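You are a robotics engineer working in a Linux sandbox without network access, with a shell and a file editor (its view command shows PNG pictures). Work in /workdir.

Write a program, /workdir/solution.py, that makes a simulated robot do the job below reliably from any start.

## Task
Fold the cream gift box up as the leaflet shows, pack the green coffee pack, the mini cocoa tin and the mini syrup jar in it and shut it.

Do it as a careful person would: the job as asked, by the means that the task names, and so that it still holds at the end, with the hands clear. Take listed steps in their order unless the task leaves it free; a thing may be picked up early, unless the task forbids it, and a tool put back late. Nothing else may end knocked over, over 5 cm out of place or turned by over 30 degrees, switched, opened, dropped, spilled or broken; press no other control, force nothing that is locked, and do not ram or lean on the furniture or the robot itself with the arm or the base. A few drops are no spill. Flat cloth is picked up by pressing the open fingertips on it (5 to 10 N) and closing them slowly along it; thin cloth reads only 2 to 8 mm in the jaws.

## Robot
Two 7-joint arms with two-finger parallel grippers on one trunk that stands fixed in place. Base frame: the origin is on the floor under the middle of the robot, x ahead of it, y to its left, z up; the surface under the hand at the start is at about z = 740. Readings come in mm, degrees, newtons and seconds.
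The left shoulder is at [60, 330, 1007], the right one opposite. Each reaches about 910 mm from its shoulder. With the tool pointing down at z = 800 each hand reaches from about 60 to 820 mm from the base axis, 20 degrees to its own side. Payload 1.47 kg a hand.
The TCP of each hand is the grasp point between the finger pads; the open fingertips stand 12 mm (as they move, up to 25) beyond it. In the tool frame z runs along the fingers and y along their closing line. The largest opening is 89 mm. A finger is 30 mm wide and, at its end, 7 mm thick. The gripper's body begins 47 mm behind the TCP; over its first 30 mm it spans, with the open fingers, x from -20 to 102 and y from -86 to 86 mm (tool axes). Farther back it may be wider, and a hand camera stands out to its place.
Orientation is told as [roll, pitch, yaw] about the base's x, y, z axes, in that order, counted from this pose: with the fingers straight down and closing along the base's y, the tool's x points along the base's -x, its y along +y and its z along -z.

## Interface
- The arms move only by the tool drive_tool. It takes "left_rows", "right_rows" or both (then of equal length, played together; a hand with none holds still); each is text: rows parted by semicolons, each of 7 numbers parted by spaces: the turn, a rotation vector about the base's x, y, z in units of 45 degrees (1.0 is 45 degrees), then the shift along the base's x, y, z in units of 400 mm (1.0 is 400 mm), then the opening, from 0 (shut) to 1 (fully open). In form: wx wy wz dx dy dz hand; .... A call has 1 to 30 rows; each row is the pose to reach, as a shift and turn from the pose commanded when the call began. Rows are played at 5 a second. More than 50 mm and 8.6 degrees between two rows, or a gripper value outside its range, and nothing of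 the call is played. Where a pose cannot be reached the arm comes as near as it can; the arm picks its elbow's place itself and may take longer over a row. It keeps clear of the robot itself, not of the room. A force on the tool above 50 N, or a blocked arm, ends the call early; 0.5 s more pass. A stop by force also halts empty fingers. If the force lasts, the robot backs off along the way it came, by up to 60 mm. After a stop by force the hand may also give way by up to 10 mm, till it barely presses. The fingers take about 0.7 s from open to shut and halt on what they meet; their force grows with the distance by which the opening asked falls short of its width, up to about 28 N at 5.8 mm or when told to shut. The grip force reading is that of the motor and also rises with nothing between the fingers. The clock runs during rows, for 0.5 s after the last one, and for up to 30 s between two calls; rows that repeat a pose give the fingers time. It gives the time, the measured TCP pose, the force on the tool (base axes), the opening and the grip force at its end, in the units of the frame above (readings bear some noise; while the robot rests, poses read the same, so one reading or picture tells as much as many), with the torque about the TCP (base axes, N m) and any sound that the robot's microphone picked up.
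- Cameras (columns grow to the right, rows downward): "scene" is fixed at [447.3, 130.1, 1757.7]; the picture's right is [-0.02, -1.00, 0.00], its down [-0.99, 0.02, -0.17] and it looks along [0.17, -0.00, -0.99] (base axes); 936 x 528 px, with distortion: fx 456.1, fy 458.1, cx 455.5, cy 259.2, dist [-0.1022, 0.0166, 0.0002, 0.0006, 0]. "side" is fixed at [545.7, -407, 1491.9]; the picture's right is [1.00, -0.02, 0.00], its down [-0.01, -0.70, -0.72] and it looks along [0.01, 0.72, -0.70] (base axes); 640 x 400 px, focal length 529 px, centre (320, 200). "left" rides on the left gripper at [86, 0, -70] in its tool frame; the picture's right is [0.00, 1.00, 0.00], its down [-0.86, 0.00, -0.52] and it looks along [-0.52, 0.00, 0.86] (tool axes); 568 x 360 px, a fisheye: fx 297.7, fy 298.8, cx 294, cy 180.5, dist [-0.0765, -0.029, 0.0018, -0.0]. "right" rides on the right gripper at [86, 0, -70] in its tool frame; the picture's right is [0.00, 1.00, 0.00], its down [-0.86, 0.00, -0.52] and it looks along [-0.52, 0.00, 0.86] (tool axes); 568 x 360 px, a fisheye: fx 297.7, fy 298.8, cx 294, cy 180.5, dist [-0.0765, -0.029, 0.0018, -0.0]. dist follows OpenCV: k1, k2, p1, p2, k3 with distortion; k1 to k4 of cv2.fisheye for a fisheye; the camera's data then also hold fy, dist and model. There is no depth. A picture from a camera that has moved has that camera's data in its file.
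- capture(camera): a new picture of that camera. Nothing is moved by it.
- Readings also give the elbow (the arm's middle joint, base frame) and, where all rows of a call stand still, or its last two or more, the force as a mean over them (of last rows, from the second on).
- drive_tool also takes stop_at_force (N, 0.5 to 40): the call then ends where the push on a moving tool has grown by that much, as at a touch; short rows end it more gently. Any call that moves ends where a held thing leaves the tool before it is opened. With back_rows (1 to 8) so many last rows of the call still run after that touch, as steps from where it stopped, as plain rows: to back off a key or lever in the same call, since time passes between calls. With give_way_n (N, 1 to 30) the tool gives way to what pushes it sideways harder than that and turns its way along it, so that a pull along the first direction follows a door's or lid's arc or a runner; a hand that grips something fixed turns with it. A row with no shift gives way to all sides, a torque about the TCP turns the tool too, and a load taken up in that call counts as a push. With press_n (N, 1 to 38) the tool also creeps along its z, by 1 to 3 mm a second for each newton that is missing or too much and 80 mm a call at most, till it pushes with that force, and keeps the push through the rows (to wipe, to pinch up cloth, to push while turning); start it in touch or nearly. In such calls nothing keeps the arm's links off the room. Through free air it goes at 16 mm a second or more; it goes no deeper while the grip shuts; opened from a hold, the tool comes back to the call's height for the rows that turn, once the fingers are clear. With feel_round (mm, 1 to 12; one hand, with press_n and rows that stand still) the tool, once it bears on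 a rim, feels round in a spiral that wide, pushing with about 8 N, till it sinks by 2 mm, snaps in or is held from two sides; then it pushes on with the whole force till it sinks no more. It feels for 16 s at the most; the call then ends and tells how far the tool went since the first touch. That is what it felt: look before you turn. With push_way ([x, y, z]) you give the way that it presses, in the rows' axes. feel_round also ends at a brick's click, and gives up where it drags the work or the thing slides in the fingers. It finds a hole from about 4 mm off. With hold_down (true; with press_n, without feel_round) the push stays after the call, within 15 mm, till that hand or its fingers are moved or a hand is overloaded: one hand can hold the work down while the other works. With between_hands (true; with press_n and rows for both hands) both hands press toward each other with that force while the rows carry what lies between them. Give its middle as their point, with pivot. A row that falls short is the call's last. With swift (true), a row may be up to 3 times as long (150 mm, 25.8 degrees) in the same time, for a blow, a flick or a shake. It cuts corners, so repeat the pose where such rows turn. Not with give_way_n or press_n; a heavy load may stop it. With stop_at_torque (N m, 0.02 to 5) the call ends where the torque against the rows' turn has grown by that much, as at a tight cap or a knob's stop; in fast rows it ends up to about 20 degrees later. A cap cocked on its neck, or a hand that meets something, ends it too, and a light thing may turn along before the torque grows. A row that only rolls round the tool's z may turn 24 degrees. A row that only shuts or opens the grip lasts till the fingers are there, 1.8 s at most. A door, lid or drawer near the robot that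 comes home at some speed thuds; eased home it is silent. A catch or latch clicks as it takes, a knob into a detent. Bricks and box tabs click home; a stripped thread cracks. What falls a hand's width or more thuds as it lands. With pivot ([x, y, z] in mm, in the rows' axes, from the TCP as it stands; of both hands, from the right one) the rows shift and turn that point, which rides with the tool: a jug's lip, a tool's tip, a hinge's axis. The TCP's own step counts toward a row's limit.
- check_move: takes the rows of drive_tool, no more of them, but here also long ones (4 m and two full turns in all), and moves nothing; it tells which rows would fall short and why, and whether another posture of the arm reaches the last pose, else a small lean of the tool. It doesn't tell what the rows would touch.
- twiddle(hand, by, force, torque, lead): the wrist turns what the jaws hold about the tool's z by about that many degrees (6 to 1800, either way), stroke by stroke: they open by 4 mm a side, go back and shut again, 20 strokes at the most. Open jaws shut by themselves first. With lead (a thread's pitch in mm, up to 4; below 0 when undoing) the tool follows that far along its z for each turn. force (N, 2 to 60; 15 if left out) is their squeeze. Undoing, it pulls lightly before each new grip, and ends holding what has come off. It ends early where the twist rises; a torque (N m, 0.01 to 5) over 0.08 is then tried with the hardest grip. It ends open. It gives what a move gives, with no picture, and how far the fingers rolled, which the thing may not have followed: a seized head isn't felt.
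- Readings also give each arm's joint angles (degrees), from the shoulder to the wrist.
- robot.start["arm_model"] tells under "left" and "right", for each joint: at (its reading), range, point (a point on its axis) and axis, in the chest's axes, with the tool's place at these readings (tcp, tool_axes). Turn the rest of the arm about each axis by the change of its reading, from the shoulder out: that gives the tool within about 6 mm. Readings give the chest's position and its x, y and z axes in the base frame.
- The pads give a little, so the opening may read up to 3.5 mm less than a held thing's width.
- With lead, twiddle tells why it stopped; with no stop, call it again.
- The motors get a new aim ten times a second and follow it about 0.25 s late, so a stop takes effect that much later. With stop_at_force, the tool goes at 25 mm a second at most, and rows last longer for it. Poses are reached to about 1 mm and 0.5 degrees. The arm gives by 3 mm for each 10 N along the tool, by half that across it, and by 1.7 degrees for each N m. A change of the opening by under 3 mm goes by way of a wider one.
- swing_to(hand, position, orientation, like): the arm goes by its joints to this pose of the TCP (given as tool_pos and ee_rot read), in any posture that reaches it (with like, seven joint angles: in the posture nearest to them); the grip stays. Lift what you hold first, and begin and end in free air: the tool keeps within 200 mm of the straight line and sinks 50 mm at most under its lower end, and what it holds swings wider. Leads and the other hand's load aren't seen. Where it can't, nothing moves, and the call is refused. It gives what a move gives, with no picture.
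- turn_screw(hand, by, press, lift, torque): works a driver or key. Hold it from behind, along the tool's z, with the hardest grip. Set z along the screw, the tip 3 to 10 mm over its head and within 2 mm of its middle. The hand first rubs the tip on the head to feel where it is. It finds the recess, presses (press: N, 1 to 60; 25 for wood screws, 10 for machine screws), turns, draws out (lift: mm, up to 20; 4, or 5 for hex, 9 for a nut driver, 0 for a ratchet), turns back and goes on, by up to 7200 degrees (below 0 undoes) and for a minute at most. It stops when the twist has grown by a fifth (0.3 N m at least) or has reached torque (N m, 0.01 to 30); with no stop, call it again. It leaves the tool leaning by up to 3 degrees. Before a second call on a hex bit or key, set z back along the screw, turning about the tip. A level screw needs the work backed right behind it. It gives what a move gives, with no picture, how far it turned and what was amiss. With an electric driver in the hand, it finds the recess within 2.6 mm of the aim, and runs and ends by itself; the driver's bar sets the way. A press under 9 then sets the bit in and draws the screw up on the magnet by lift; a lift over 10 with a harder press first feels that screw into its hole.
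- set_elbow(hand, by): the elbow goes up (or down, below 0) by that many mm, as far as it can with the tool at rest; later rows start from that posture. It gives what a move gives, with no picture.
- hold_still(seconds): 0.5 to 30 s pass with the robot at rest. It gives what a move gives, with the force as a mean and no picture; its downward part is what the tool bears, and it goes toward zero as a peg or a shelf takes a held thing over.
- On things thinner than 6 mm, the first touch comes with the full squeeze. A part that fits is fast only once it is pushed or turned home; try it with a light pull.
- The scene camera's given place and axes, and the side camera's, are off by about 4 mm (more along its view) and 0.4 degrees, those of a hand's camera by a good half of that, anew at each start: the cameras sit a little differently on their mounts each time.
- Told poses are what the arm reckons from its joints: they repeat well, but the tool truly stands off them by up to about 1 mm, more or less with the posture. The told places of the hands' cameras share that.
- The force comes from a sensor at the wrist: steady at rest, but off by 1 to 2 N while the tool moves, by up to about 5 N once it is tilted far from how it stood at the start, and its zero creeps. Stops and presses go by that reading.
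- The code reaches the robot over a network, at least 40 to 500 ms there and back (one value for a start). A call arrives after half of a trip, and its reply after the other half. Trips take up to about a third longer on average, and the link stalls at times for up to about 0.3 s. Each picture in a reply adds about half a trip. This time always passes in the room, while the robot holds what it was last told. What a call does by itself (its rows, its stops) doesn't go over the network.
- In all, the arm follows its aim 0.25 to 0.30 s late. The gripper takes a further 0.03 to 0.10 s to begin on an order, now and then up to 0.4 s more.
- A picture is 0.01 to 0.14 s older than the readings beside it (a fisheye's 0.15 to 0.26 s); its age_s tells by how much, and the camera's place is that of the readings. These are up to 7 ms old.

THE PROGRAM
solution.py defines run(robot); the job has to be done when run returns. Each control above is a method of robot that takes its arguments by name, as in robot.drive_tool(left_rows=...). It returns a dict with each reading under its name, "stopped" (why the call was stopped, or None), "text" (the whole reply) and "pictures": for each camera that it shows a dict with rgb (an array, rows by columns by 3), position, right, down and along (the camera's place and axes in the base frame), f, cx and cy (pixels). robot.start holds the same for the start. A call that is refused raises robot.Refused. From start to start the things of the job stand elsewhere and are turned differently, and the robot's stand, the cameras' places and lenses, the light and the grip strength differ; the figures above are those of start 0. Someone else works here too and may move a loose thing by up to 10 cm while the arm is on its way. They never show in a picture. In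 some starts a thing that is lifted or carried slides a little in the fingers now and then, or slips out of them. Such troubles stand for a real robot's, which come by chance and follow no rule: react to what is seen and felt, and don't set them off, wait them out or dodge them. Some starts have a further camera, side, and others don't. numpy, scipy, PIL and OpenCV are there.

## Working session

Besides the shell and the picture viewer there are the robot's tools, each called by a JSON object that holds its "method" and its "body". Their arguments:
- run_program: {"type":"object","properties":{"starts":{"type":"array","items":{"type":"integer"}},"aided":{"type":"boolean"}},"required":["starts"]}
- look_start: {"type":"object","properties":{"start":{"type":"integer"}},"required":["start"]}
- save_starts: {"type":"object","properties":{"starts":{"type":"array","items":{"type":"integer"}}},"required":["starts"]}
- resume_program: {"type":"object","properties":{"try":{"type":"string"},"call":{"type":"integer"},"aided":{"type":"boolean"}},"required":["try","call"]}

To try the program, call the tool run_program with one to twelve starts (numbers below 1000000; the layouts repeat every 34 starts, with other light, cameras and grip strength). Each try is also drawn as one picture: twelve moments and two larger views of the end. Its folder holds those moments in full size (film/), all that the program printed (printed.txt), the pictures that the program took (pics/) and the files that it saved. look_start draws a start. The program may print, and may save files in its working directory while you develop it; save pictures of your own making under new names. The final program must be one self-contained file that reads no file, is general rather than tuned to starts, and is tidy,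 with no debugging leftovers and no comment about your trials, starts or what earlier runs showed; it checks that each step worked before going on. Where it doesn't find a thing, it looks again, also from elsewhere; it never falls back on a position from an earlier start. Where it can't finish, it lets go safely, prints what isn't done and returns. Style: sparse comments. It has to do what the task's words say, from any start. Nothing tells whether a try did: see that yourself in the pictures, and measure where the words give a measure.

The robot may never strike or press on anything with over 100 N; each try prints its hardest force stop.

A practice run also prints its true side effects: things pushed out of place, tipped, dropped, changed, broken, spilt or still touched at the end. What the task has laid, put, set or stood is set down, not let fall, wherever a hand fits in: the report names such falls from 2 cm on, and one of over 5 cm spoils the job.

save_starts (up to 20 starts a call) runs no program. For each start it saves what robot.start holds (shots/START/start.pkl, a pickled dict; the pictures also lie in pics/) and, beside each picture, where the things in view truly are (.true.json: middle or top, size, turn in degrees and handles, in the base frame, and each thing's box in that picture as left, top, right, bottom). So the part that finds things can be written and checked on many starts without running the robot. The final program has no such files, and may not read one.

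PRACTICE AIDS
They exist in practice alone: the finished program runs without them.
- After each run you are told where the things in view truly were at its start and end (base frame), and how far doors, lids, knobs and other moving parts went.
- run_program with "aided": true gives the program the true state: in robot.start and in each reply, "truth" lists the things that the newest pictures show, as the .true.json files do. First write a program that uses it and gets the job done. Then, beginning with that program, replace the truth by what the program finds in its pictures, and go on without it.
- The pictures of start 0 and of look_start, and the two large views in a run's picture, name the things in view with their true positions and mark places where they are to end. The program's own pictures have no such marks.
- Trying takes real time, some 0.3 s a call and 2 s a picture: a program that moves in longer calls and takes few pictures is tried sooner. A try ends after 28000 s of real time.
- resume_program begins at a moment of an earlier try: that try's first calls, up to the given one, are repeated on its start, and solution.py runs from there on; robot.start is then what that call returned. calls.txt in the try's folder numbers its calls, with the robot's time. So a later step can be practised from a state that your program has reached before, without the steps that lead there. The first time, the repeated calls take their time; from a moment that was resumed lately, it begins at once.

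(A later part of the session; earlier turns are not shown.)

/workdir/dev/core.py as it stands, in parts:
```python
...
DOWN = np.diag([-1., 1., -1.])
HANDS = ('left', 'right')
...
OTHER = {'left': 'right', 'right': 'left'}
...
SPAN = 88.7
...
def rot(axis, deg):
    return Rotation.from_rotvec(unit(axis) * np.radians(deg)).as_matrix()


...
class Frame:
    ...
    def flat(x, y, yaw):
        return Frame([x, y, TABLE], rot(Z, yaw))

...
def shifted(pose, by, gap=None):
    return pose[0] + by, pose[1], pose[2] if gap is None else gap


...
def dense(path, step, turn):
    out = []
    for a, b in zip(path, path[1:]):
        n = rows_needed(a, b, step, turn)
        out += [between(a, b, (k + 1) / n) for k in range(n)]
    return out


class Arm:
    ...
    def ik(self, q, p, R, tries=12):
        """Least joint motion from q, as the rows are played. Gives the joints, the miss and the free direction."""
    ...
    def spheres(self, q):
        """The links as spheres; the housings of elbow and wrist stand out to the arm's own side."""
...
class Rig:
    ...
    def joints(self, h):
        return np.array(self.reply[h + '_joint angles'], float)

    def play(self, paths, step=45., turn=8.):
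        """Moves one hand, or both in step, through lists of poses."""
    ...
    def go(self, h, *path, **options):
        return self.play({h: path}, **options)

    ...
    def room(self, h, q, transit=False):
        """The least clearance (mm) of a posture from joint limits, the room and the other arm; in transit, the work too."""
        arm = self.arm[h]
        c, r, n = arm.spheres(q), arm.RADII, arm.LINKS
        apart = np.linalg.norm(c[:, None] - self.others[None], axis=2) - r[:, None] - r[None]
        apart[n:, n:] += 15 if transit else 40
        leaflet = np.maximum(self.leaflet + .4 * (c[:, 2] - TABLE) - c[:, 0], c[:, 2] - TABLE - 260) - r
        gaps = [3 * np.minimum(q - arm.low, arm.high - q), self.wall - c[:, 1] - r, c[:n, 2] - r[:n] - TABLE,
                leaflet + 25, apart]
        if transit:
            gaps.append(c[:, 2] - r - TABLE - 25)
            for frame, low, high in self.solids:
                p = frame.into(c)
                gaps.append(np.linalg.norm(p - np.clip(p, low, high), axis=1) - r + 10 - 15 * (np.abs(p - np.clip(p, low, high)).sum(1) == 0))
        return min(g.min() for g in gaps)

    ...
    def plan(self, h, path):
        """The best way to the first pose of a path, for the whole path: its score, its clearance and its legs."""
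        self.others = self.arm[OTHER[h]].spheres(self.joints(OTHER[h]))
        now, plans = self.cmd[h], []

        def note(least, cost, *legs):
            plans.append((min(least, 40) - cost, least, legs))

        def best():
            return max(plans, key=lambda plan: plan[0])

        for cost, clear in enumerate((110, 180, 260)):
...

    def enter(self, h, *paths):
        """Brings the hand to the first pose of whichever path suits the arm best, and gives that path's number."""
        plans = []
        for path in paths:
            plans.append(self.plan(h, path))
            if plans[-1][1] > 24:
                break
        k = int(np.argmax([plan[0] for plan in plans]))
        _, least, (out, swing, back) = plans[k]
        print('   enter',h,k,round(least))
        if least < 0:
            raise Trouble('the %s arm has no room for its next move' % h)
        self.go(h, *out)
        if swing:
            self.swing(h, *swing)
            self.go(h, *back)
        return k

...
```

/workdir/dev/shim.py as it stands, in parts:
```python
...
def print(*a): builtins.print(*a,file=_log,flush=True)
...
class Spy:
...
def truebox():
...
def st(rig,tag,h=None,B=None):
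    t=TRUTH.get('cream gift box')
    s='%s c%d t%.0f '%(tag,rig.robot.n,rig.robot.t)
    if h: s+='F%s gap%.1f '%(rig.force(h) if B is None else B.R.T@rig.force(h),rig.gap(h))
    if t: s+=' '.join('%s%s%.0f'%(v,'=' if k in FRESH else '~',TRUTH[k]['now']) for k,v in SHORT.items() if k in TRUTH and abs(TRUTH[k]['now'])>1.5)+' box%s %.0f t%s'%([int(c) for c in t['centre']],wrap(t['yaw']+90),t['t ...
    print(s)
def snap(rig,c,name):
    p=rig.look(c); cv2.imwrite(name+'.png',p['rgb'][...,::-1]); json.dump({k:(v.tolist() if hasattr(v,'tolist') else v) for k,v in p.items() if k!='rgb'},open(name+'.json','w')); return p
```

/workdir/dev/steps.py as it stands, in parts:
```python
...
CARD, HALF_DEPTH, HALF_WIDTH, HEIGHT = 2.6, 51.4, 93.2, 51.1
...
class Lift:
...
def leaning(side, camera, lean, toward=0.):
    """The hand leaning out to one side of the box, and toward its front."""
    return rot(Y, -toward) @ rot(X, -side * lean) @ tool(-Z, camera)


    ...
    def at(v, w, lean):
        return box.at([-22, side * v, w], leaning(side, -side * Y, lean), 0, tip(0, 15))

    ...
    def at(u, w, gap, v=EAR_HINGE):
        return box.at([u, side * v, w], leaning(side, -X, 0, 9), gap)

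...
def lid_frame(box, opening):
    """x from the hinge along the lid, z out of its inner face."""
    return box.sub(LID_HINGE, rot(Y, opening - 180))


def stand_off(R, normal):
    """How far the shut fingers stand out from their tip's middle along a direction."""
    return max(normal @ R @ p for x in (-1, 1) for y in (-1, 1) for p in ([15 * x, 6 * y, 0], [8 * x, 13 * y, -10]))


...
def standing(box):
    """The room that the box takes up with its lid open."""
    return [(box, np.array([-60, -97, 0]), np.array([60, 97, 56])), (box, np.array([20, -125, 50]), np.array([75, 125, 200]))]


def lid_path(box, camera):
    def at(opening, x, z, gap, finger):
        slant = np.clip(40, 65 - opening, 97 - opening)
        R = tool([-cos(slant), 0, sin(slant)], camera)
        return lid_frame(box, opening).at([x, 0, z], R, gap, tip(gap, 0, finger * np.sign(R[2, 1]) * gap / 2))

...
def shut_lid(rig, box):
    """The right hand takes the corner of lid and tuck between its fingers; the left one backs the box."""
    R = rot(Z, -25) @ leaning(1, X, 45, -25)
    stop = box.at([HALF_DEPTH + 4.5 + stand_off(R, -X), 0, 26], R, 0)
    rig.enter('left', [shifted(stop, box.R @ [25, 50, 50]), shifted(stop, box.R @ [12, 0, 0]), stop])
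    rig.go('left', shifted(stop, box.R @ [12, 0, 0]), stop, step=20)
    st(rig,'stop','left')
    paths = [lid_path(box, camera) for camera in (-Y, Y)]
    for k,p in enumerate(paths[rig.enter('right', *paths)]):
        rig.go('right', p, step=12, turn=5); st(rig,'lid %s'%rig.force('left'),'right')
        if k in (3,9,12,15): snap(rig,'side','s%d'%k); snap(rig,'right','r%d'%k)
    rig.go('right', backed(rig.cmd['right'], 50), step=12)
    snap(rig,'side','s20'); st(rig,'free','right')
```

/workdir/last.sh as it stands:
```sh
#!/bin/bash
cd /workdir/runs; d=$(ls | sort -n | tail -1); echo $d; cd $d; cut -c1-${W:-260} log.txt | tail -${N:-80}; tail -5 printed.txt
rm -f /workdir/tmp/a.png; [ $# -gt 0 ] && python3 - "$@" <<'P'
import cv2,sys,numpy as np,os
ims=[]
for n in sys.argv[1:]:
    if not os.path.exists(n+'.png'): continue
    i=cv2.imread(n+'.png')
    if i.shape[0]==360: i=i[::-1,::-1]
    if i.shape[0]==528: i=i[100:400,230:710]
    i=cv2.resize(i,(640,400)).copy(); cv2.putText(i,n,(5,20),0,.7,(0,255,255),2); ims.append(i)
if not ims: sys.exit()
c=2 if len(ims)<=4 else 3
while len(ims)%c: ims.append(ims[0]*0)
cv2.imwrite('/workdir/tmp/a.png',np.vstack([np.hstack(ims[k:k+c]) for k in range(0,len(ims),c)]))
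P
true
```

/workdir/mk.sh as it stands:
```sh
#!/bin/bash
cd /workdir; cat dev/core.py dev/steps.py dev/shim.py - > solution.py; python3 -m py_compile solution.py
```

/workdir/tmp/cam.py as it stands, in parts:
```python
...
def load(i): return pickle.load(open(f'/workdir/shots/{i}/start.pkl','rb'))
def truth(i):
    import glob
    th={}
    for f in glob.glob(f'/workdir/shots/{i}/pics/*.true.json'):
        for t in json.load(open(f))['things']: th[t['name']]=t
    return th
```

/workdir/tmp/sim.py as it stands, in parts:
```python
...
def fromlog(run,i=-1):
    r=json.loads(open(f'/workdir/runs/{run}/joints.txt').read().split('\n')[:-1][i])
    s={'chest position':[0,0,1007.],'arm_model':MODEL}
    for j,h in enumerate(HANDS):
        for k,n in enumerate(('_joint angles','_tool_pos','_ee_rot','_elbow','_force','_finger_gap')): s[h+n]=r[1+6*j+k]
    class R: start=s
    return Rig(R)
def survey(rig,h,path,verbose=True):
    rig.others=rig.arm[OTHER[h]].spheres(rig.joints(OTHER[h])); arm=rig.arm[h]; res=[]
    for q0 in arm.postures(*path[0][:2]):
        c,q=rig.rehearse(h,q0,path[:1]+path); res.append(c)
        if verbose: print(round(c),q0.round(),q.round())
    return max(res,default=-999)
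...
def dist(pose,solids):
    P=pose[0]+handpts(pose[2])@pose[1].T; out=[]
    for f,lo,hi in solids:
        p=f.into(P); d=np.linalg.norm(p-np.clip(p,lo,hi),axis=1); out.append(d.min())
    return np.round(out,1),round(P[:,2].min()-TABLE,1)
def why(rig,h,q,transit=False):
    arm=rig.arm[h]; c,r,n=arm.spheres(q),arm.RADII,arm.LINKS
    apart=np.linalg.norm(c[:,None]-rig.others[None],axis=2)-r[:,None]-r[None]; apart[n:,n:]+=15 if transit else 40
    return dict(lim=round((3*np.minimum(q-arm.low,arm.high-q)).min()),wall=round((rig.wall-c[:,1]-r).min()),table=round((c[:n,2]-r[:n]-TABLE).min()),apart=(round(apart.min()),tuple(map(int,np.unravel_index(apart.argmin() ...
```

```bash
cd /workdir; python3 - <<'E'
s=open('dev/steps.py').read()
a='''    paths = [lid_path(box, camera) for camera in (-Y, Y)]
    for k,p in enumerate(paths[rig.enter('right', *paths)]):
'''
s=s.replace(a,"    for k,p in enumerate(path):\n")
s=s.replace("    R = rot(Z, -25) @ leaning(1, X, 45, -25)\n","    paths = [lid_path(box, camera) for camera in (-Y, Y)]\n    path = paths[rig.enter('right', *paths)]\n    R = rot(Z, -25) @ leaning(1, X, 45, -25)\n")
open('dev/steps.py','w').write(s)
s=open('dev/core.py').read()
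s=s.replace("- r[:, None] - r[None]\n        apart[n:, n:] += 15 if transit else 40","- r[:, None] - r[None] - 20\n        apart[n:, n:] += 35 if transit else 60")
open('dev/core.py','w').write(s)
E
./mk.sh <<'E'
def run(robot):
    rig=Rig(Spy(robot)); rig.wall,rig.leaflet=499,800
    snap(rig,'side','s0'); B=truebox(); print(B.o,B.yaw); rig.solids=standing(B)
    shut_lid(rig,B)
    robot.hold_still(seconds=3); snap(rig,'side','s21'); st(rig,'end')
E
cat >> tmp/sim.py <<'E'
class Refused(Exception): pass
class Mock:
    """kinematic stand-in"""
    Refused=Refused
    def __init__(s,start):
        s.start=dict(start); rig=Rig(s); s.arm=rig.arm; s.q={h:rig.joints(h) for h in HANDS}; s.c=dict(rig.cmd); s.t=0; s.trace=[]; s.hook=None
    def reply(s):
        r={'stopped':None,'t':s.t,'pictures':{}}
        for h in HANDS:
            p,R,g=s.c[h]
            r.update({h+'_tool_pos':p,h+'_ee_rot':Rotation.from_matrix(R@DOWN.T).as_euler('xyz',degrees=True).tolist(),h+'_finger_gap':g,h+'_force':[0,0,0],h+'_joint angles':s.q[h].tolist()})
            r[h+'_tool_pos']=p.tolist(); r[h+'_elbow']=[0,0,0]
        return r
    def drive_tool(s,**kw):
        rows={h:np.array([r.split() for r in kw[h+'_rows'].split(';')],float) for h in HANDS if h+'_rows' in kw}; c0=dict(s.c)
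        for i in range(len(next(iter(rows.values())))):
            for h,r in rows.items():
                r=r[i]; s.c[h]=(c0[h][0]+400*r[3:6],Rotation.from_rotvec(np.radians(45*r[:3])).as_matrix()@c0[h][1],r[6]*SPAN)
                s.q[h],miss,_=s.arm[h].ik(s.q[h],*s.c[h][:2])
                if s.hook: s.hook(h,s.q,s.c,miss)
            s.t+=.2
        s.t+=.7; return s.reply()
    def swing_to(s,hand,position,orientation,like):
        s.c[hand]=(np.array(position),Rotation.from_euler('xyz',orientation,degrees=True).as_matrix()@DOWN,s.c[hand][2]); s.q[hand]=np.array(like); s.t+=5; return s.reply()
    def hold_still(s,seconds): return s.reply()
def mocked(run,i=-1):
    import solution
    solution.snap=lambda *a:None; solution.st=lambda *a:None; solution.print=print
    return Rig(Mock(fromlog(run,i).reply))
E
cd tmp; cat > t.py <<'E'
from sim import *
rig=mocked('040_start0'); rig.wall,rig.leaflet=499,800
box=Frame.flat(468,-15,0); rig.solids=standing(box)
def hook(h,q,c,miss):
    rig.others=rig.arm[OTHER[h]].spheres(q[OTHER[h]]); r=rig.room(h,q[h])
    if r<15 or miss>2: print(h,round(r),why(rig,h,q[h]))
rig.robot.hook=hook
shut_lid(rig,box)
E
python3 t.py
```

```text
   enter right 0 39
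   enter left 0 15
right 14 {'lim': 215, 'wall': 459, 'table': 300, 'apart': (34, (11, 6)), 'sing': 83}
right 12 {'lim': 214, 'wall': 459, 'table': 301, 'apart': (32, (11, 6)), 'sing': 80}
right 10 {'lim': 214, 'wall': 459, 'table': 302, 'apart': (30, (11, 6)), 'sing': 78}
right 10 {'lim': 213, 'wall': 459, 'table': 302, 'apart': (30, (11, 6)), 'sing': 77}
right 9 {'lim': 212, 'wall': 459, 'table': 303, 'apart': (29, (11, 6)), 'sing': 74}
right 10 {'lim': 211, 'wall': 459, 'table': 304, 'apart': (30, (11, 6)), 'sing': 71}
right 12 {'lim': 199, 'wall': 459, 'table': 306, 'apart': (32, (11, 6)), 'sing': 63}
right 2 {'lim': 181, 'wall': 459, 'table': 307, 'apart': (22, (10, 5)), 'sing': 56}
right -3 {'lim': 167, 'wall': 459, 'table': 297, 'apart': (17, (10, 5)), 'sing': 52}
right -3 {'lim': 154, 'wall': 459, 'table': 282, 'apart': (17, (10, 5)), 'sing': 52}
right 1 {'lim': 144, 'wall': 459, 'table': 268, 'apart': (21, (10, 5)), 'sing': 54}
right 7 {'lim': 136, 'wall': 459, 'table': 255, 'apart': (27, (10, 5)), 'sing': 58}
```

```bash
cd /workdir; python3 - <<'E'
s=open('dev/core.py').read()
s=s.replace("apart = np.linalg.norm(c[:, None] - self.others[None], axis=2) - r[:, None] - r[None] - 20\n        apart[n:, n:] +=","apart = np.linalg.norm(c[:, None] - self.others[:, None], axis=3) - r[:, None] - r - 20\n        apart[:, n:, n:] +=")
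s=s.replace("        self.others = self.arm[OTHER[h]].spheres(self.joints(OTHER[h]))\n        now, plans","        now, plans")
s=s.replace('''    def enter(self, h, *paths):
        """Brings the hand to the first pose of whichever path suits the arm best, and gives that path's number."""
''','''    def mind(self, h, path):
        """Notes the room that an arm takes up now and on a path that it is going to play."""
        arm, postures = self.arm[h], [self.joints(h)]
        for pose in dense([self.cmd[h], *path], 45, 15):
            postures.append(arm.ik(postures[-1], *pose[:2])[0])
        self.others = np.array([arm.spheres(q) for q in postures])

    def enter(self, h, *paths, beside=()):
        """Brings the hand to the first pose of whichever path suits the arm best, and gives that path's number."""
        self.mind(OTHER[h], beside)
''')
open('dev/core.py','w').write(s)
s=open('dev/steps.py').read()
s=s.replace("shifted(stop, box.R @ [12, 0, 0]), stop])\n    rig.go('left'","shifted(stop, box.R @ [12, 0, 0]), stop], beside=path)\n    rig.go('left'")
open('dev/steps.py','w').write(s)
s=open('tmp/sim.py').read()
s=s.replace("rig.others=rig.arm[OTHER[h]].spheres(rig.joints(OTHER[h])); arm","rig.mind(OTHER[h],[]); arm").replace("rig.others[None],axis=2)-r[:,None]-r[None];","rig.others[0][None],axis=2)-r[:,None]-r[None]-20;").replace("15 if transit else 40","35 if transit else 60")
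open('tmp/sim.py','w').write(s)
E
sed -n '/^def run/,$p' solution.py | ./mk.sh; cd tmp; sed -i 's/rig.others=rig.arm\[OTHER\[h\]\].spheres(q\[OTHER\[h\]\]);/keep=rig.others; rig.others=rig.arm[OTHER[h]].spheres(q[OTHER[h]])[None];/' t.py; python3 t.py
```

```text
   enter right 0 39
   enter left 0 -2Traceback (most recent call last):
  File "/workdir/tmp/t.py", line 8, in <module>
    shut_lid(rig,box)
    ~~~~~~~~^^^^^^^^^
  File "/workdir/solution.py", line 752, in shut_lid
    rig.enter('left', [shifted(stop, box.R @ [25, 50, 50]), shifted(stop, box.R @ [12, 0, 0]), stop], beside=path)
    ~~~~~~~~~^^^^^^^^^^^^^^^^^^^^^^^^^^^^^^^^^^^^^^^^^^^^^^^^^^^^^^^^^^^^^^^^^^^^^^^^^^^^^^^^^^^^^^^^^^^^^^^^^^^^^
  File "/workdir/solution.py", line 380, in enter
    raise Trouble('the %s arm has no room for its next move' % h)
solution.Trouble: the left arm has no room for its next move
```

```bash
cd /workdir/tmp; cat > t.py <<'E'
from sim import *
rig=mocked('040_start0'); rig.wall,rig.leaflet=499,800
box=Frame.flat(468,-15,0); rig.solids=standing(box)
path=lid_path(box,-Y); rig.enter('right',path); rig.mind('right',path)
lid=(lid_frame(box,95),np.array([10,-82,-1.3]),np.array([100,82,42]))
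for cam,cn in((X,'X'),(-X,'-X'),(Z,'Z')):
 for yaw,lean,away,v in((-25,45,25,0),(-25,60,15,0),(-25,60,15,30),(-25,70,0,30),(-40,60,0,30)):
    R=rot(Z,yaw)@(leaning(1,cam,lean,-away) if cn!='Z' else leaning(1,-Y,lean,-away))
    stop = box.at([HALF_DEPTH + 4.5 + stand_off(R, -X), v, 30], R, 0)
    arm=rig.arm['left']
    print(cn,yaw,lean,away,v,dist(stop,[lid]),[round(rig.room('left',q)) for q in arm.postures(*stop[:2])], round(rig.plan('left',[shifted(stop, box.R @ [25, 50, 50]), stop])[1]))
E
python3 t.py
```

```text
   enter right 0 39
X -25 45 25 0 (array([13.5]), np.float64(19.8)) [55, 49, 43, 17, -16, -30, 63, 42, 15, 9, 25] -2
X -25 60 15 0 (array([10.]), np.float64(10.7)) [72, 88, 87, 48, 9, -21, 36, -7, -37, -47, -33] 11
X -25 60 15 30 (array([14.9]), np.float64(10.7)) [57, 99, 101, 63, 25, -14, 20, -26, -57, -68, -54] 35
X -25 70 0 30 (array([10.9]), np.float64(1.0)) [30, 64, 64, 64, 48, -1, -13, -58, -86, -94, -78] 38
X -40 60 0 30 (array([14.]), np.float64(14.0)) [64, 98, 98, 61, 28, -9, 26, -15, -40, -41, -18] 35
-X -25 45 25 0 (array([0.]), np.float64(19.8)) [-6, 0, 19, 34, 27, -8, 21, 11, 11, 34, 10] -9
-X -25 60 15 0 (array([0.]), np.float64(11.4)) [-104, -103, -103, -102, -102, -103, -105, -104, -104, -103, -102] -3
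-X -25 60 15 30 (array([7.2]), np.float64(11.4)) [73, 87, 84, 42, 9, -39, 39, -3, -43, -65, -65] -6
-X -25 70 0 30 (array([7.1]), np.float64(1.0)) [65, 64, 64, 37, -18, -51, 43, 2, -46, -79, -94] -29
-X -40 60 0 30 (array([1.]), np.float64(14.0)) [98, 91, 51, 20, -21, -45, 74, 39, -5, -35, -43] -15
Z -25 45 25 0 (array([0.]), np.float64(17.9)) [53, 49, 43, 33, 2, -27, 53, 19, 3, 10, 29] -4
Z -25 60 15 0 (array([0.]), np.float64(15.9)) [47, 49, 49, 49, 33, -4, 7, -30, -49, -46, -19] -5
Z -25 60 15 30 (array([0.1]), np.float64(15.9)) [32, 65, 65, 65, 47, 10, -11, -49, -70, -68, -40] 19
Z -25 70 0 30 (array([1.7]), np.float64(12.4)) [8, 50, 64, 64, 64, 30, -39, -76, -95, -93, -65] 38
Z -40 60 0 30 (array([5.7]), np.float64(17.0)) [41, 60, 60, 60, 46, 15, -2, -35, -46, -33, 3] 19
```

```bash
cd /workdir; sed -i 's/R = rot(Z, -25) @ leaning(1, X, 45, -25)/R = rot(Z, -25) @ leaning(1, X, 60, -15)/; s/stand_off(R, -X), 0, 26\]/stand_off(R, -X), 22, 33]/; s/lid_frame(box, opening).at(\[x, 0, z\]/lid_frame(box, opening).at([x, 10, z]/' dev/steps.py; sed -n '/^def run/,$p' solution.py > tmp/run.txt; ./mk.sh < tmp/run.txt; cd tmp; cat > t.py <<'E'
from sim import *
rig=mocked('040_start0'); rig.wall,rig.leaflet=499,800
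box=Frame.flat(468,-15,0); rig.solids=standing(box)
shut_lid(rig,box)
E
python3 t.py; grep -c "def run" ../solution.py
```

```text
   enter right 0 39
   enter left 0 21
2
```

{"method": "resume_program", "body": {"try": "040_start0", "call": 355, "aided": true}}

```text
start 0: the program ran to its end; ended at 535 s after 34 calls; force stops 0; side effects: none; picture: runs/044_start0/film.png
truly, at the start (base frame, mm): cream gift box middle [500.0, 100.0, 741.0], turned -89.0 degrees; green coffee pack middle [675.0, 408.0, 756.0], turned -120.0 degrees; cream gift box inside top [504.0, 100.0, 743.0], turned -89.0 degrees; mini cocoa tin middle [722.0, 264.0, 758.0], turned 23.0 degrees; mini syrup jar middle [490.0, 388.0, 760.0], turned 74.0 degrees; cream gift box right front ear middle [428.0, -14.0, 741.0], turned to -0.0 degrees (shut 90.0, open 0.0); cream gift box right outer wall middle [503.0, -19.0, 741.0], turned to -0.0 degrees (shut 90.0, open 0.0); cream gift box front wall middle [424.0, 98.0, 741.0], turned to 0.0 degrees (shut 90.0, open 0.0); cream gift box right wall top middle [504.0, -48.0, 741.0], turned to -0.0 degrees (shut 90.0, open 0.0); cream gift box right inner wall middle [505.0, -76.0, 741.0], turned to 0.0 degrees (shut 90.0, open 0.0); cream gift box right back ear middle [579.0, -10.0, 741.0], turned to 0.0 degrees (shut 90.0, open 0.0); cream gift box back wall middle [577.0, 102.0, 741.0], turned to -0.0 degrees (shut 90.0, open 0.0); cream gift box left front ear middle [422.0, 210.0, 741.0], turned to -0.0 degrees (shut 90.0, open 0.0); cream gift box left outer wall middle [497.0, 219.0, 741.0], turned to -0.0 degrees (shut 90.0, open 0.0); cream gift box right lid wing middle [656.0, 3.0, 741.0], turned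 to 0.0 degrees (shut 90.0, open 0.0); cream gift box lid middle [653.0, 104.0, 741.0], turned to -0.0 degrees (shut 90.0, open 0.0)
truly, at the end (base frame, mm): cream gift box middle [468.0, -15.0, 741.0], turned -89.0 degrees; green coffee pack middle [472.0, 37.0, 759.0], turned 92.0 degrees; cream gift box inside top [472.0, -15.0, 743.0], turned -89.0 degrees; mini cocoa tin middle [489.0, -24.0, 761.0], turned -22.0 degrees; mini syrup jar middle [454.0, -66.0, 763.0], turned -61.0 degrees; cream gift box back wall middle [519.0, -14.0, 767.0], turned to 91.5 degrees (shut 90.0, open 0.0); cream gift box tuck flap middle [418.0, -16.0, 772.0], turned to 91.0 degrees (shut 90.0, open 0.0); cream gift box left back ear middle [495.0, 76.0, 765.0], turned to 89.4 degrees (shut 90.0, open 0.0); cream gift box front wall middle [413.0, -15.0, 767.0], turned to 83.3 degrees (shut 90.0, open 0.0); cream gift box lid middle [468.0, -15.0, 793.0], turned to 87.4 degrees (shut 90.0, open 0.0); cream gift box left lid wing middle [466.0, 66.0, 775.0], turned to 93.4 degrees (shut 90.0, open 0.0); cream gift box left inner wall middle [467.0, 72.0, 768.0], turned to 90.8 degrees (shut 90.0, open 0.0); cream gift box left wall top middle [467.0, 75.0, 793.0], turned to 88.4 degrees (shut 90.0, open 0.0); cream gift box left outer wall middle [467.0, 79.0, 767.0], turned to 89.4 degrees (shut 90.0, open 0.0); cream gift box left front ear middle [435.0, 75.0, 768.0], turned to 89.4 degrees (shut 90.0, open 0.0); cream gift box right front ear middle [437.0, -105.0, 768.0], turned to 89.4 degrees (shut 90.0, open 0.0)
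truly, parts that move: cream gift box right front ear turns from 90 (shut) to 0 (open) degrees: -0 at the start, -0 to 89.4 on the way, 89.4 at the end; cream gift box right outer wall turns from 90 (shut) to 0 (open) degrees: -0 at the start, -0 to -0 on the way, -0 at the end; cream gift box front wall turns from 90 (shut) to 0 (open) degrees: 0 at the start, 0 to 83.4 on the way, 83.3 at the end; cream gift box right wall top turns from 90 (shut) to 0 (open) degrees: -0 at the start, -0 to 87.6 on the way, 87.6 at the end; cream gift box right inner wall turns from 90 (shut) to 0 (open) degrees: 0 at the start, 0 to 91.6 on the way, 91.6 at the end; cream gift box right back ear turns from 90 (shut) to 0 (open) degrees: 0 at the start, 0 to 0 on the way, 0 at the end; cream gift box back wall turns from 90 (shut) to 0 (open) degrees: -0 at the start, -0 to 91.5 on the way, 91.5 at the end; cream gift box left front ear turns from 90 (shut) to 0 (open) degrees: -0 at the start, -0 to 89.4 on the way, 89.4 at the end
```

```bash
cd /workdir; ./last.sh s3 s9 s12 s15 s21 r12
```

```text
044_start0
[468.2 -15.3 740. ] -0.09536188753103543
   enter right 0 39
   swing right [ 57.  31. -37.  72.  21.  89. 112.] [ 56.  31. -35.  72.  20.  89. 113.] 502.0
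   enter left 0 21
stop c6 t509 F[-1.6 -0.5  0.6] gap0.0 F=83 B=84 tuck=56 Lfe=89 Lbe=89 Lo=89 Lt=88 Li=91 Lw=93 Rt~88 Rw=95 box[467, -15, 741] 0 t0
lid [-1.4 -0.5  0.6] c7 t510 F[-0.5  0.4  0.6] gap40.9 F=83 B=84 tuck=56 Lfe=89 Lbe=89 Lo=89 Lt=88 Li=91 Lw=93 Rt~88 Rw=95 box[467, -15, 741] 0 t0
lid [-1.4 -0.5  0.7] c8 t512 F[-0.5  0.7  1.8] gap40.9 F=83 B=84 lid=2 tuck=59 Lfe=89 Lbe=89 Lo=89 Lt=88 Li=91 Lw=93 Rt~88 Rw=95 box[467, -15, 741] 0 t0
lid [-1.4 -0.6  0.7] c9 t513 F[-1.   0.3  2.6] gap39.1 F=83 B=84 lid=2 tuck=74 Lfe=89 Lbe=89 Lo=89 Lt=88 Li=91 Lw=93 Rt~88 Rw=95 box[467, -15, 741] 0 t0
lid [-1.3 -0.6  0.6] c10 t514 F[-0.4  0.   3.4] gap33.6 F=83 B=84 lid=4 tuck=87 Lfe=89 Lbe=89 Lo=89 Lt=88 Li=91 Lw=93 Rt~88 Rw=95 box[467, -15, 741] 0 t0
lid [-1.3 -0.7  0.6] c13 t516 F[-0.2 -0.2  4. ] gap29.9 F=83 B=84 lid=11 tuck=97 Lfe=89 Lbe=89 Lo=89 Lt=88 Li=91 Lw=93 Rt~88 Rw=95 box[467, -15, 741] 0 t0
lid [-1.3 -0.8  0.8] c14 t517 F[-0.8 -0.2  4.4] gap31.6 F=83 B=89 lid=14 tuck=102 Lfe=89 Lbe=89 Lo=89 Lt=88 Li=91 Lw=93 Rt~88 Rw=95 box[467, -15, 741] 0 t0
lid [-1.1 -0.7  0.8] c15 t519 F[-1.2  0.   4.8] gap35.1 F~83 B=92 lid=19 tuck=104 Lfe=89 Lbe=89 Lo=89 Lt=88 Li=91 Lw=93 Rt=88 Rw=95 box[467, -15, 741] 0 t0
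lid [-1.3 -0.5  0.6] c16 t520 F[-0.6  1.4  5. ] gap39.1 F=83 B=92 lid=26 tuck=106 Lfe=89 Lbe=89 Lo=89 Lt=88 Li=91 Lw=93 Rt~88 Rw=95 box[467, -15, 741] 0 t0
lid [-1.4 -0.7  0.8] c17 t521 F[-0.3  0.9  3.5] gap39.7 F=83 B=92 lid=37 tuck=108 Lfe=89 Lbe=89 Lo=89 Lt=88 Li=91 Lw=93 Rt~88 Rw=95 box[467, -15, 741] 0 t0
lid [-1.3 -0.5  0.7] c18 t522 F[-1.7 -0.6  4. ] gap39.7 F=83 B=92 lid=47 tuck=109 Lfe=89 Lbe=89 Lo=89 Lt=88 Li=91 Lw=93 Rt~88 Rw=95 box[468, -16, 741] 0 t0
lid [-1.2 -0.5  0.6] c21 t524 F[-0.9 -0.7  3.2] gap39.7 F=83 B=92 lid=55 tuck=108 Lfe~89 Lbe=89 Lo=89 Lt=88 Li~91 Lw=93 Rfe=89 Rt=88 Ri~92 Rw=95 box[468, -16, 741] 0 t0
lid [ 0.2 -0.1  1.1] c22 t525 F[-3.  0.  2.] gap42.3 F=83 B=92 lid=63 tuck=98 Lfe~89 Lbe=89 Lo=89 Lt=88 Li~91 Lw=93 Rfe=89 Rt=88 Ri~92 Rw=95 box[472, -16, 741] 0 t0
lid [ 0.2 -0.2  1.3] c23 t526 F[-1.9  0.8  1.5] gap46.4 F=83 B=92 lid=69 tuck=97 Lfe~89 Lbe=89 Lo=89 Lt=88 Li~91 Lw=93 Rfe=89 Rt=88 Ri~92 Rw=95 box[473, -16, 741] 0 t0
lid [-1.3 -0.5  0.7] c26 t527 F[-0.1  0.2  3.8] gap60.9 F=83 B=92 lid=67 tuck=97 Lfe=89 Lbe=89 Lo=89 Lt=88 Li~91 Lw=93 Rfe~89 Rt=88 Ri~92 Rw=95 box[468, -15, 741] 1 t0
lid [-1.3 -0.6  0.7] c27 t528 F[-0.3  1.4  3.5] gap60.9 F=83 B=92 lid=78 tuck=96 Lfe=89 Lbe=89 Lo=89 Lt=88 Li~91 Lw=93 Rfe=89 Rt~88 Ri~92 Rw=95 box[468, -15, 741] 1 t0
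lid [-1.2 -0.6  0.6] c28 t529 F[-0.9  1.4  3.3] gap60.3 F=83 B=92 lid=87 tuck=91 Lfe=89 Lbe=89 Lo=89 Lt=88 Li~91 Lw=93 Rfe=89 Rt~88 Ri~92 Rw=95 box[468, -15, 741] 1 t0
free c32 t531 F[-0.9  0.5  0.4] gap60.3 F=83 B=92 lid=87 tuck=91 Lfe=89 Lbe=89 Lo=89 Lt=88 Li=91 Lw=93 Rfe=89 Rt~88 Ri~92 Rw~95 box[468, -15, 741] 1 t0
end c33 t531 F=83 B=92 lid=87 tuck=91 Lfe=89 Lbe=89 Lo=89 Lt=88 Li=91 Lw=93 Rfe=89 Rt~88 Ri~92 Rw~95 box[468, -15, 741] 1 t0
```

View /workdir/tmp/a.png

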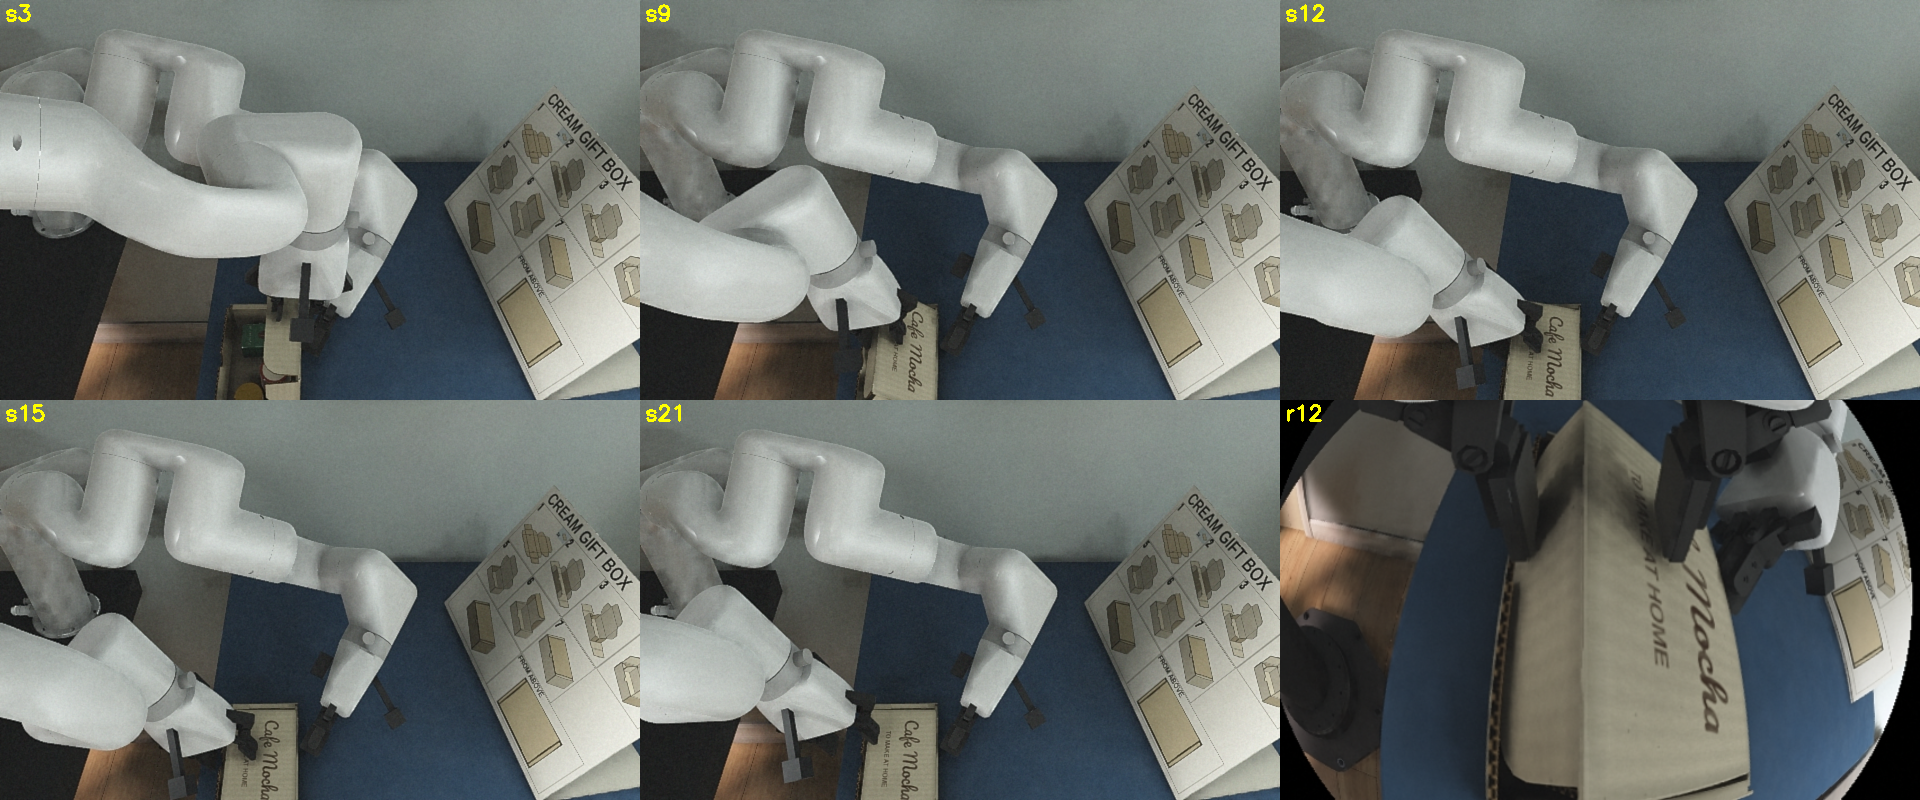

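```bash
cd /workdir
cat tmp/cam.py; cat tmp/lay.py
```

```text
import numpy as np, cv2, json, pickle
def project(p, P):
    P=np.asarray(P,float); d=P-np.asarray(p['position'],float)
    x=d@np.asarray(p['right']); y=d@np.asarray(p['down']); z=d@np.asarray(p['along'])
    fx=p['f']; fy=p.get('fy',fx); k=p.get('dist'); m=p.get('model')
    if m=='fisheye':
        r=np.hypot(x,y)+1e-9; th=np.arctan2(r,z); t2=th*th
        td=th*(1+t2*(k[0]+t2*(k[1]+t2*(k[2]+t2*k[3]))))
        a,b=x/r*td,y/r*td
    else:
        a,b=x/z,y/z
        if k is not None:
            r2=a*a+b*b; g=1+r2*(k[0]+r2*(k[1]+r2*k[4]))
            a,b=a*g+2*k[2]*a*b+k[3]*(r2+2*a*a), b*g+k[2]*(r2+2*b*b)+2*k[3]*a*b
    return np.stack([fx*a+p['cx'],fy*b+p['cy']],-1)
def ortho(p,x0,x1,y0,y1,z,res=1.0):
    X,Y=np.meshgrid(np.arange(x1,x0,-res),np.arange(y1,y0,-res),indexing='ij')
    uv=project(p,np.stack([X,Y,np.full_like(X,z)],-1)).astype(np.float32)
    return cv2.remap(p['rgb'],uv[...,0],uv[...,1],cv2.INTER_CUBIC)
def load(i): return pickle.load(open(f'/workdir/shots/{i}/start.pkl','rb'))
def truth(i):
    import glob
    th={}
    for f in glob.glob(f'/workdir/shots/{i}/pics/*.true.json'):
        for t in json.load(open(f))['things']: th[t['name']]=t
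    return th
import sys; sys.path.insert(0,'/workdir/tmp')
from cam import *
ims=[]
for i in range(34):
    s=load(i); p=s['pictures']['scene']; t=truth(i)
    o=ortho(p,150,1150,-350,750,740,2.).astype(np.float32)
    r,g,b=cv2.GaussianBlur(o,(0,0),1).transpose(2,0,1)
    m=((b-r)/(b+r+10)>.17).astype(np.uint8); m=cv2.morphologyEx(m,cv2.MORPH_OPEN,np.ones((5,5)))
    n,l,st,_=cv2.connectedComponentsWithStats(m); keep=[k for k in range(1,n) if st[k,4]>1500]
    P=np.argwhere(np.isin(l,keep)); W=np.c_[1150-2*P[:,0],750-2*P[:,1]].astype(np.float32)
    (cx,cy),(w,h),a=cv2.minAreaRect(W); bx=cv2.boxPoints(((cx,cy),(w,h),a)); a=(a+45)%90-45
    fr=bx[np.argsort(bx[:,0])[:2]]; fr=fr[np.argsort(fr[:,1])]
    R=np.array([[np.cos(np.radians(a)),np.sin(np.radians(a))],[-np.sin(np.radians(a)),np.cos(np.radians(a))]])
    rel=lambda k:(R@(np.array(t[k]['centre'][:2])-fr[0])).round().astype(int).tolist() if k in t else None
    print(i,'FR',fr[0].round(),'a %.1f'%a,'size',round(w),round(h),'box',rel('cream gift box'),round((t['cream gift box']['yaw']+90+180)%360-180) if 'cream gift box' in t else None,[rel(k) for k in('green coffee pack','mini cocoa tin','mini syrup jar')])
    im=np.clip(o*(110/np.median(o.max(2))),0,255).astype(np.uint8)[::2,::2].copy(); cv2.putText(im,str(i),(3,18),0,.6,(255,255,0),2); ims.append(im)
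ims+=[ims[0]*0]
cv2.imwrite('/workdir/tmp/a.png',np.vstack([np.hstack(ims[k:k+7]) for k in range(0,35,7)])[...,::-1])
```

```bash
cd /workdir/tmp; python3 lay.py | cut -c1-150; python3 - <<'E'
from cam import *
for i in (0,2): 
    t=truth(i); print([k for k in t if 'gift' not in k]); 
print({k:v for k,v in truth(0)['green coffee pack'].items()})
s=load(0); print(s.keys()); print({k:v for k,v in s['pictures']['scene'].items() if k!='rgb'})
E
```

```text
0 FR [ 375. -156.] a -0.7 size 640 715 box [122, 258] 1 [[293, 568], [342, 424], [109, 546]]
1 FR [ 428. -120.] a 0.0 size 710 652 box [142, 263] -26 [[331, 551], [173, 564], [248, 536]]
2 FR [ 432. -172.] a 0.0 size 658 712 box [250, 265] -170 [[336, 573], [242, 502], [162, 501]]
3 FR [ 414. -110.] a 0.0 size 658 720 box [193, 213] -70 [[263, 414], [355, 463], [88, 577]]
4 FR [324. -76.] a 0.0 size 660 718 box [142, 319] 9 [[241, 503], [271, 618], [156, 573]]
5 FR [ 271. -169.] a -0.4 size 655 717 box [222, 159] -58 [[147, 516], [72, 605], [76, 416]]
6 FR [ 224. -106.] a 0.0 size 654 712 box [243, 228] -177 [[189, 482], [209, 603], [321, 578]]
7 FR [ 429. -114.] a -0.4 size 660 717 box [142, 162] 38 [[333, 588], [152, 470], [110, 616]]
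8 FR [ 366. -112.] a 0.0 size 658 712 box [186, 216] 9 [[240, 560], [157, 465], [303, 414]]
9 FR [441. 154.] a -5.1 size 411 454 box [153, -18] 29 [[362, 204], [200, 334], [90, 279]]
10 FR [ 372. -116.] a 0.2 size 682 657 box [167, 227] -11 [[160, 596], [395, 580], [102, 521]]
11 FR [ 318. -168.] a 0.0 size 662 720 box [172, 182] -128 [[283, 547], [58, 505], [159, 556]]
12 FR [ 370. -116.] a 0.0 size 650 706 box [283, 253] 165 [[336, 557], [95, 539], [60, 450]]
13 FR [ 422. -178.] a 0.0 size 712 656 box [172, 277] -155 [[232, 508], [291, 597], [128, 522]]
14 FR [372. -62.] a 0.0 size 652 710 box [178, 275] -33 [[310, 482], [121, 474], [127, 555]]
15 FR [ 422. -164.] a -0.4 size 655 712 box [155, 257] 4 [[159, 582], [62, 493], [225, 454]]
16 FR [378. -70.] a 0.0 size 644 710 box [139, 224] 18 [[324, 443], [134, 586], [36, 460]]
17 FR [ 429. -164.] a 0.3 size 709 653 box [75, 263] 6 [[317, 435], [98, 512], [218, 481]]
18 FR [ 274. -182.] a 0.0 size 666 720 box [102, 375] 21 [[340, 569], [158, 629], [383, 415]]
19 FR [422. -76.] a 0.0 size 714 656 box [158, 287] -8 [[230, 610], [123, 601], [116, 522]]
20 FR [375. -18.] a 0.2 size 713 656 box [114, 251] 20 [[350, 522], [75, 577], [167, 574]]
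21 FR [ 413. -124.] a -0.4 size 661 715 box [186, 270] 118 [[363, 564], [243, 539], [309, 445]]
22 FR [ 266. -173.] a -0.8 size 660 724 box [150, 238] 1 [[301, 500], [132, 543], [216, 553]]
23 FR [ 372. -162.] a 0.0 size 718 660 box [143, 208] -9 [[373, 523], [224, 450], [194, 540]]
24 FR [324. 247.] a 7.3 size 592 172 box [58, -156] -4 [[300, 79], [178, 55], [187, 129]]
25 FR [ 370. -168.] a 0.0 size 652 712 box [102, 230] 4 [[160, 563], [256, 423], [49, 455]]
26 FR [ 376. -188.] a 0.0 size 718 662 box [104, 246] 23 [[301, 539], [250, 613], [165, 580]]
27 FR [ 367. -122.] a -0.4 size 647 709 box [147, 260] 5 [[269, 466], [185, 562], [104, 514]]
28 FR [ 472. -120.] a 0.0 size 662 678 box [132, 212] -32 [[340, 444], [108, 549], [254, 493]]
29 FR [416. -62.] a 0.0 size 718 660 box [199, 225] -35 [[282, 573], [119, 586], [224, 456]]
30 FR [324. -60.] a 0.0 size 712 590 box [189, 202] -4 [[241, 495], [377, 589], [109, 505]]
31 FR [ 212. -118.] a 0.0 size 722 658 box [190, 293] -1 [[335, 501], [269, 619], [258, 522]]
32 FR [ 420. -116.] a 0.0 size 664 730 box [161, 192] 23 [[45, 471], [320, 591], [247, 497]]
33 FR [ 372. -106.] a 0.0 size 652 714 box [126, 292] -21 [[299, 433], [252, 600], [392, 535]]
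['green coffee pack', 'mini cocoa tin', 'mini syrup jar']
['green coffee pack', 'mini cocoa tin', 'mini syrup jar']
{'name': 'green coffee pack', 'centre': [675.0, 408.0, 756.0], 'size': [42.0, 75.0, 32.0], 'yaw': -120.0, 'tilt': 0, 'foot_top_z': [740.0, 772.0], 'box': [307, 259, 344, 297]}
dict_keys(['stopped', 'text', 't', 'left_tool_pos', 'left_ee_rot', 'left_force', 'left_torque', 'left_finger_gap', 'left_finger_force', 'left_joint angles', 'left_elbow', 'right_tool_pos', 'right_ee_rot', 'right_force', 'right_torque', 'right_finger_gap', 'right_finger_force', 'right_joint angles', 'right_elbow', 'chest position', 'chest axes', 'pictures', 'arm_model'])
{'position': array([ 447.3,  130.1, 1757.7]), 'right': array([-0.0169, -0.9999,  0.    ]), 'down': array([-0.9857,  0.0167, -0.1679]), 'along': array([ 0.1679, -0.0028, -0.9858]), 'f': 456.1, 'cx': 455.5, 'cy': 259.2, 'fy': 458.1, 'dist': array([-0.1022,  0.0166,  0.0002,  0.0006,  0.    ]), 'model': 'radial', 'age_s': 0.096}
```

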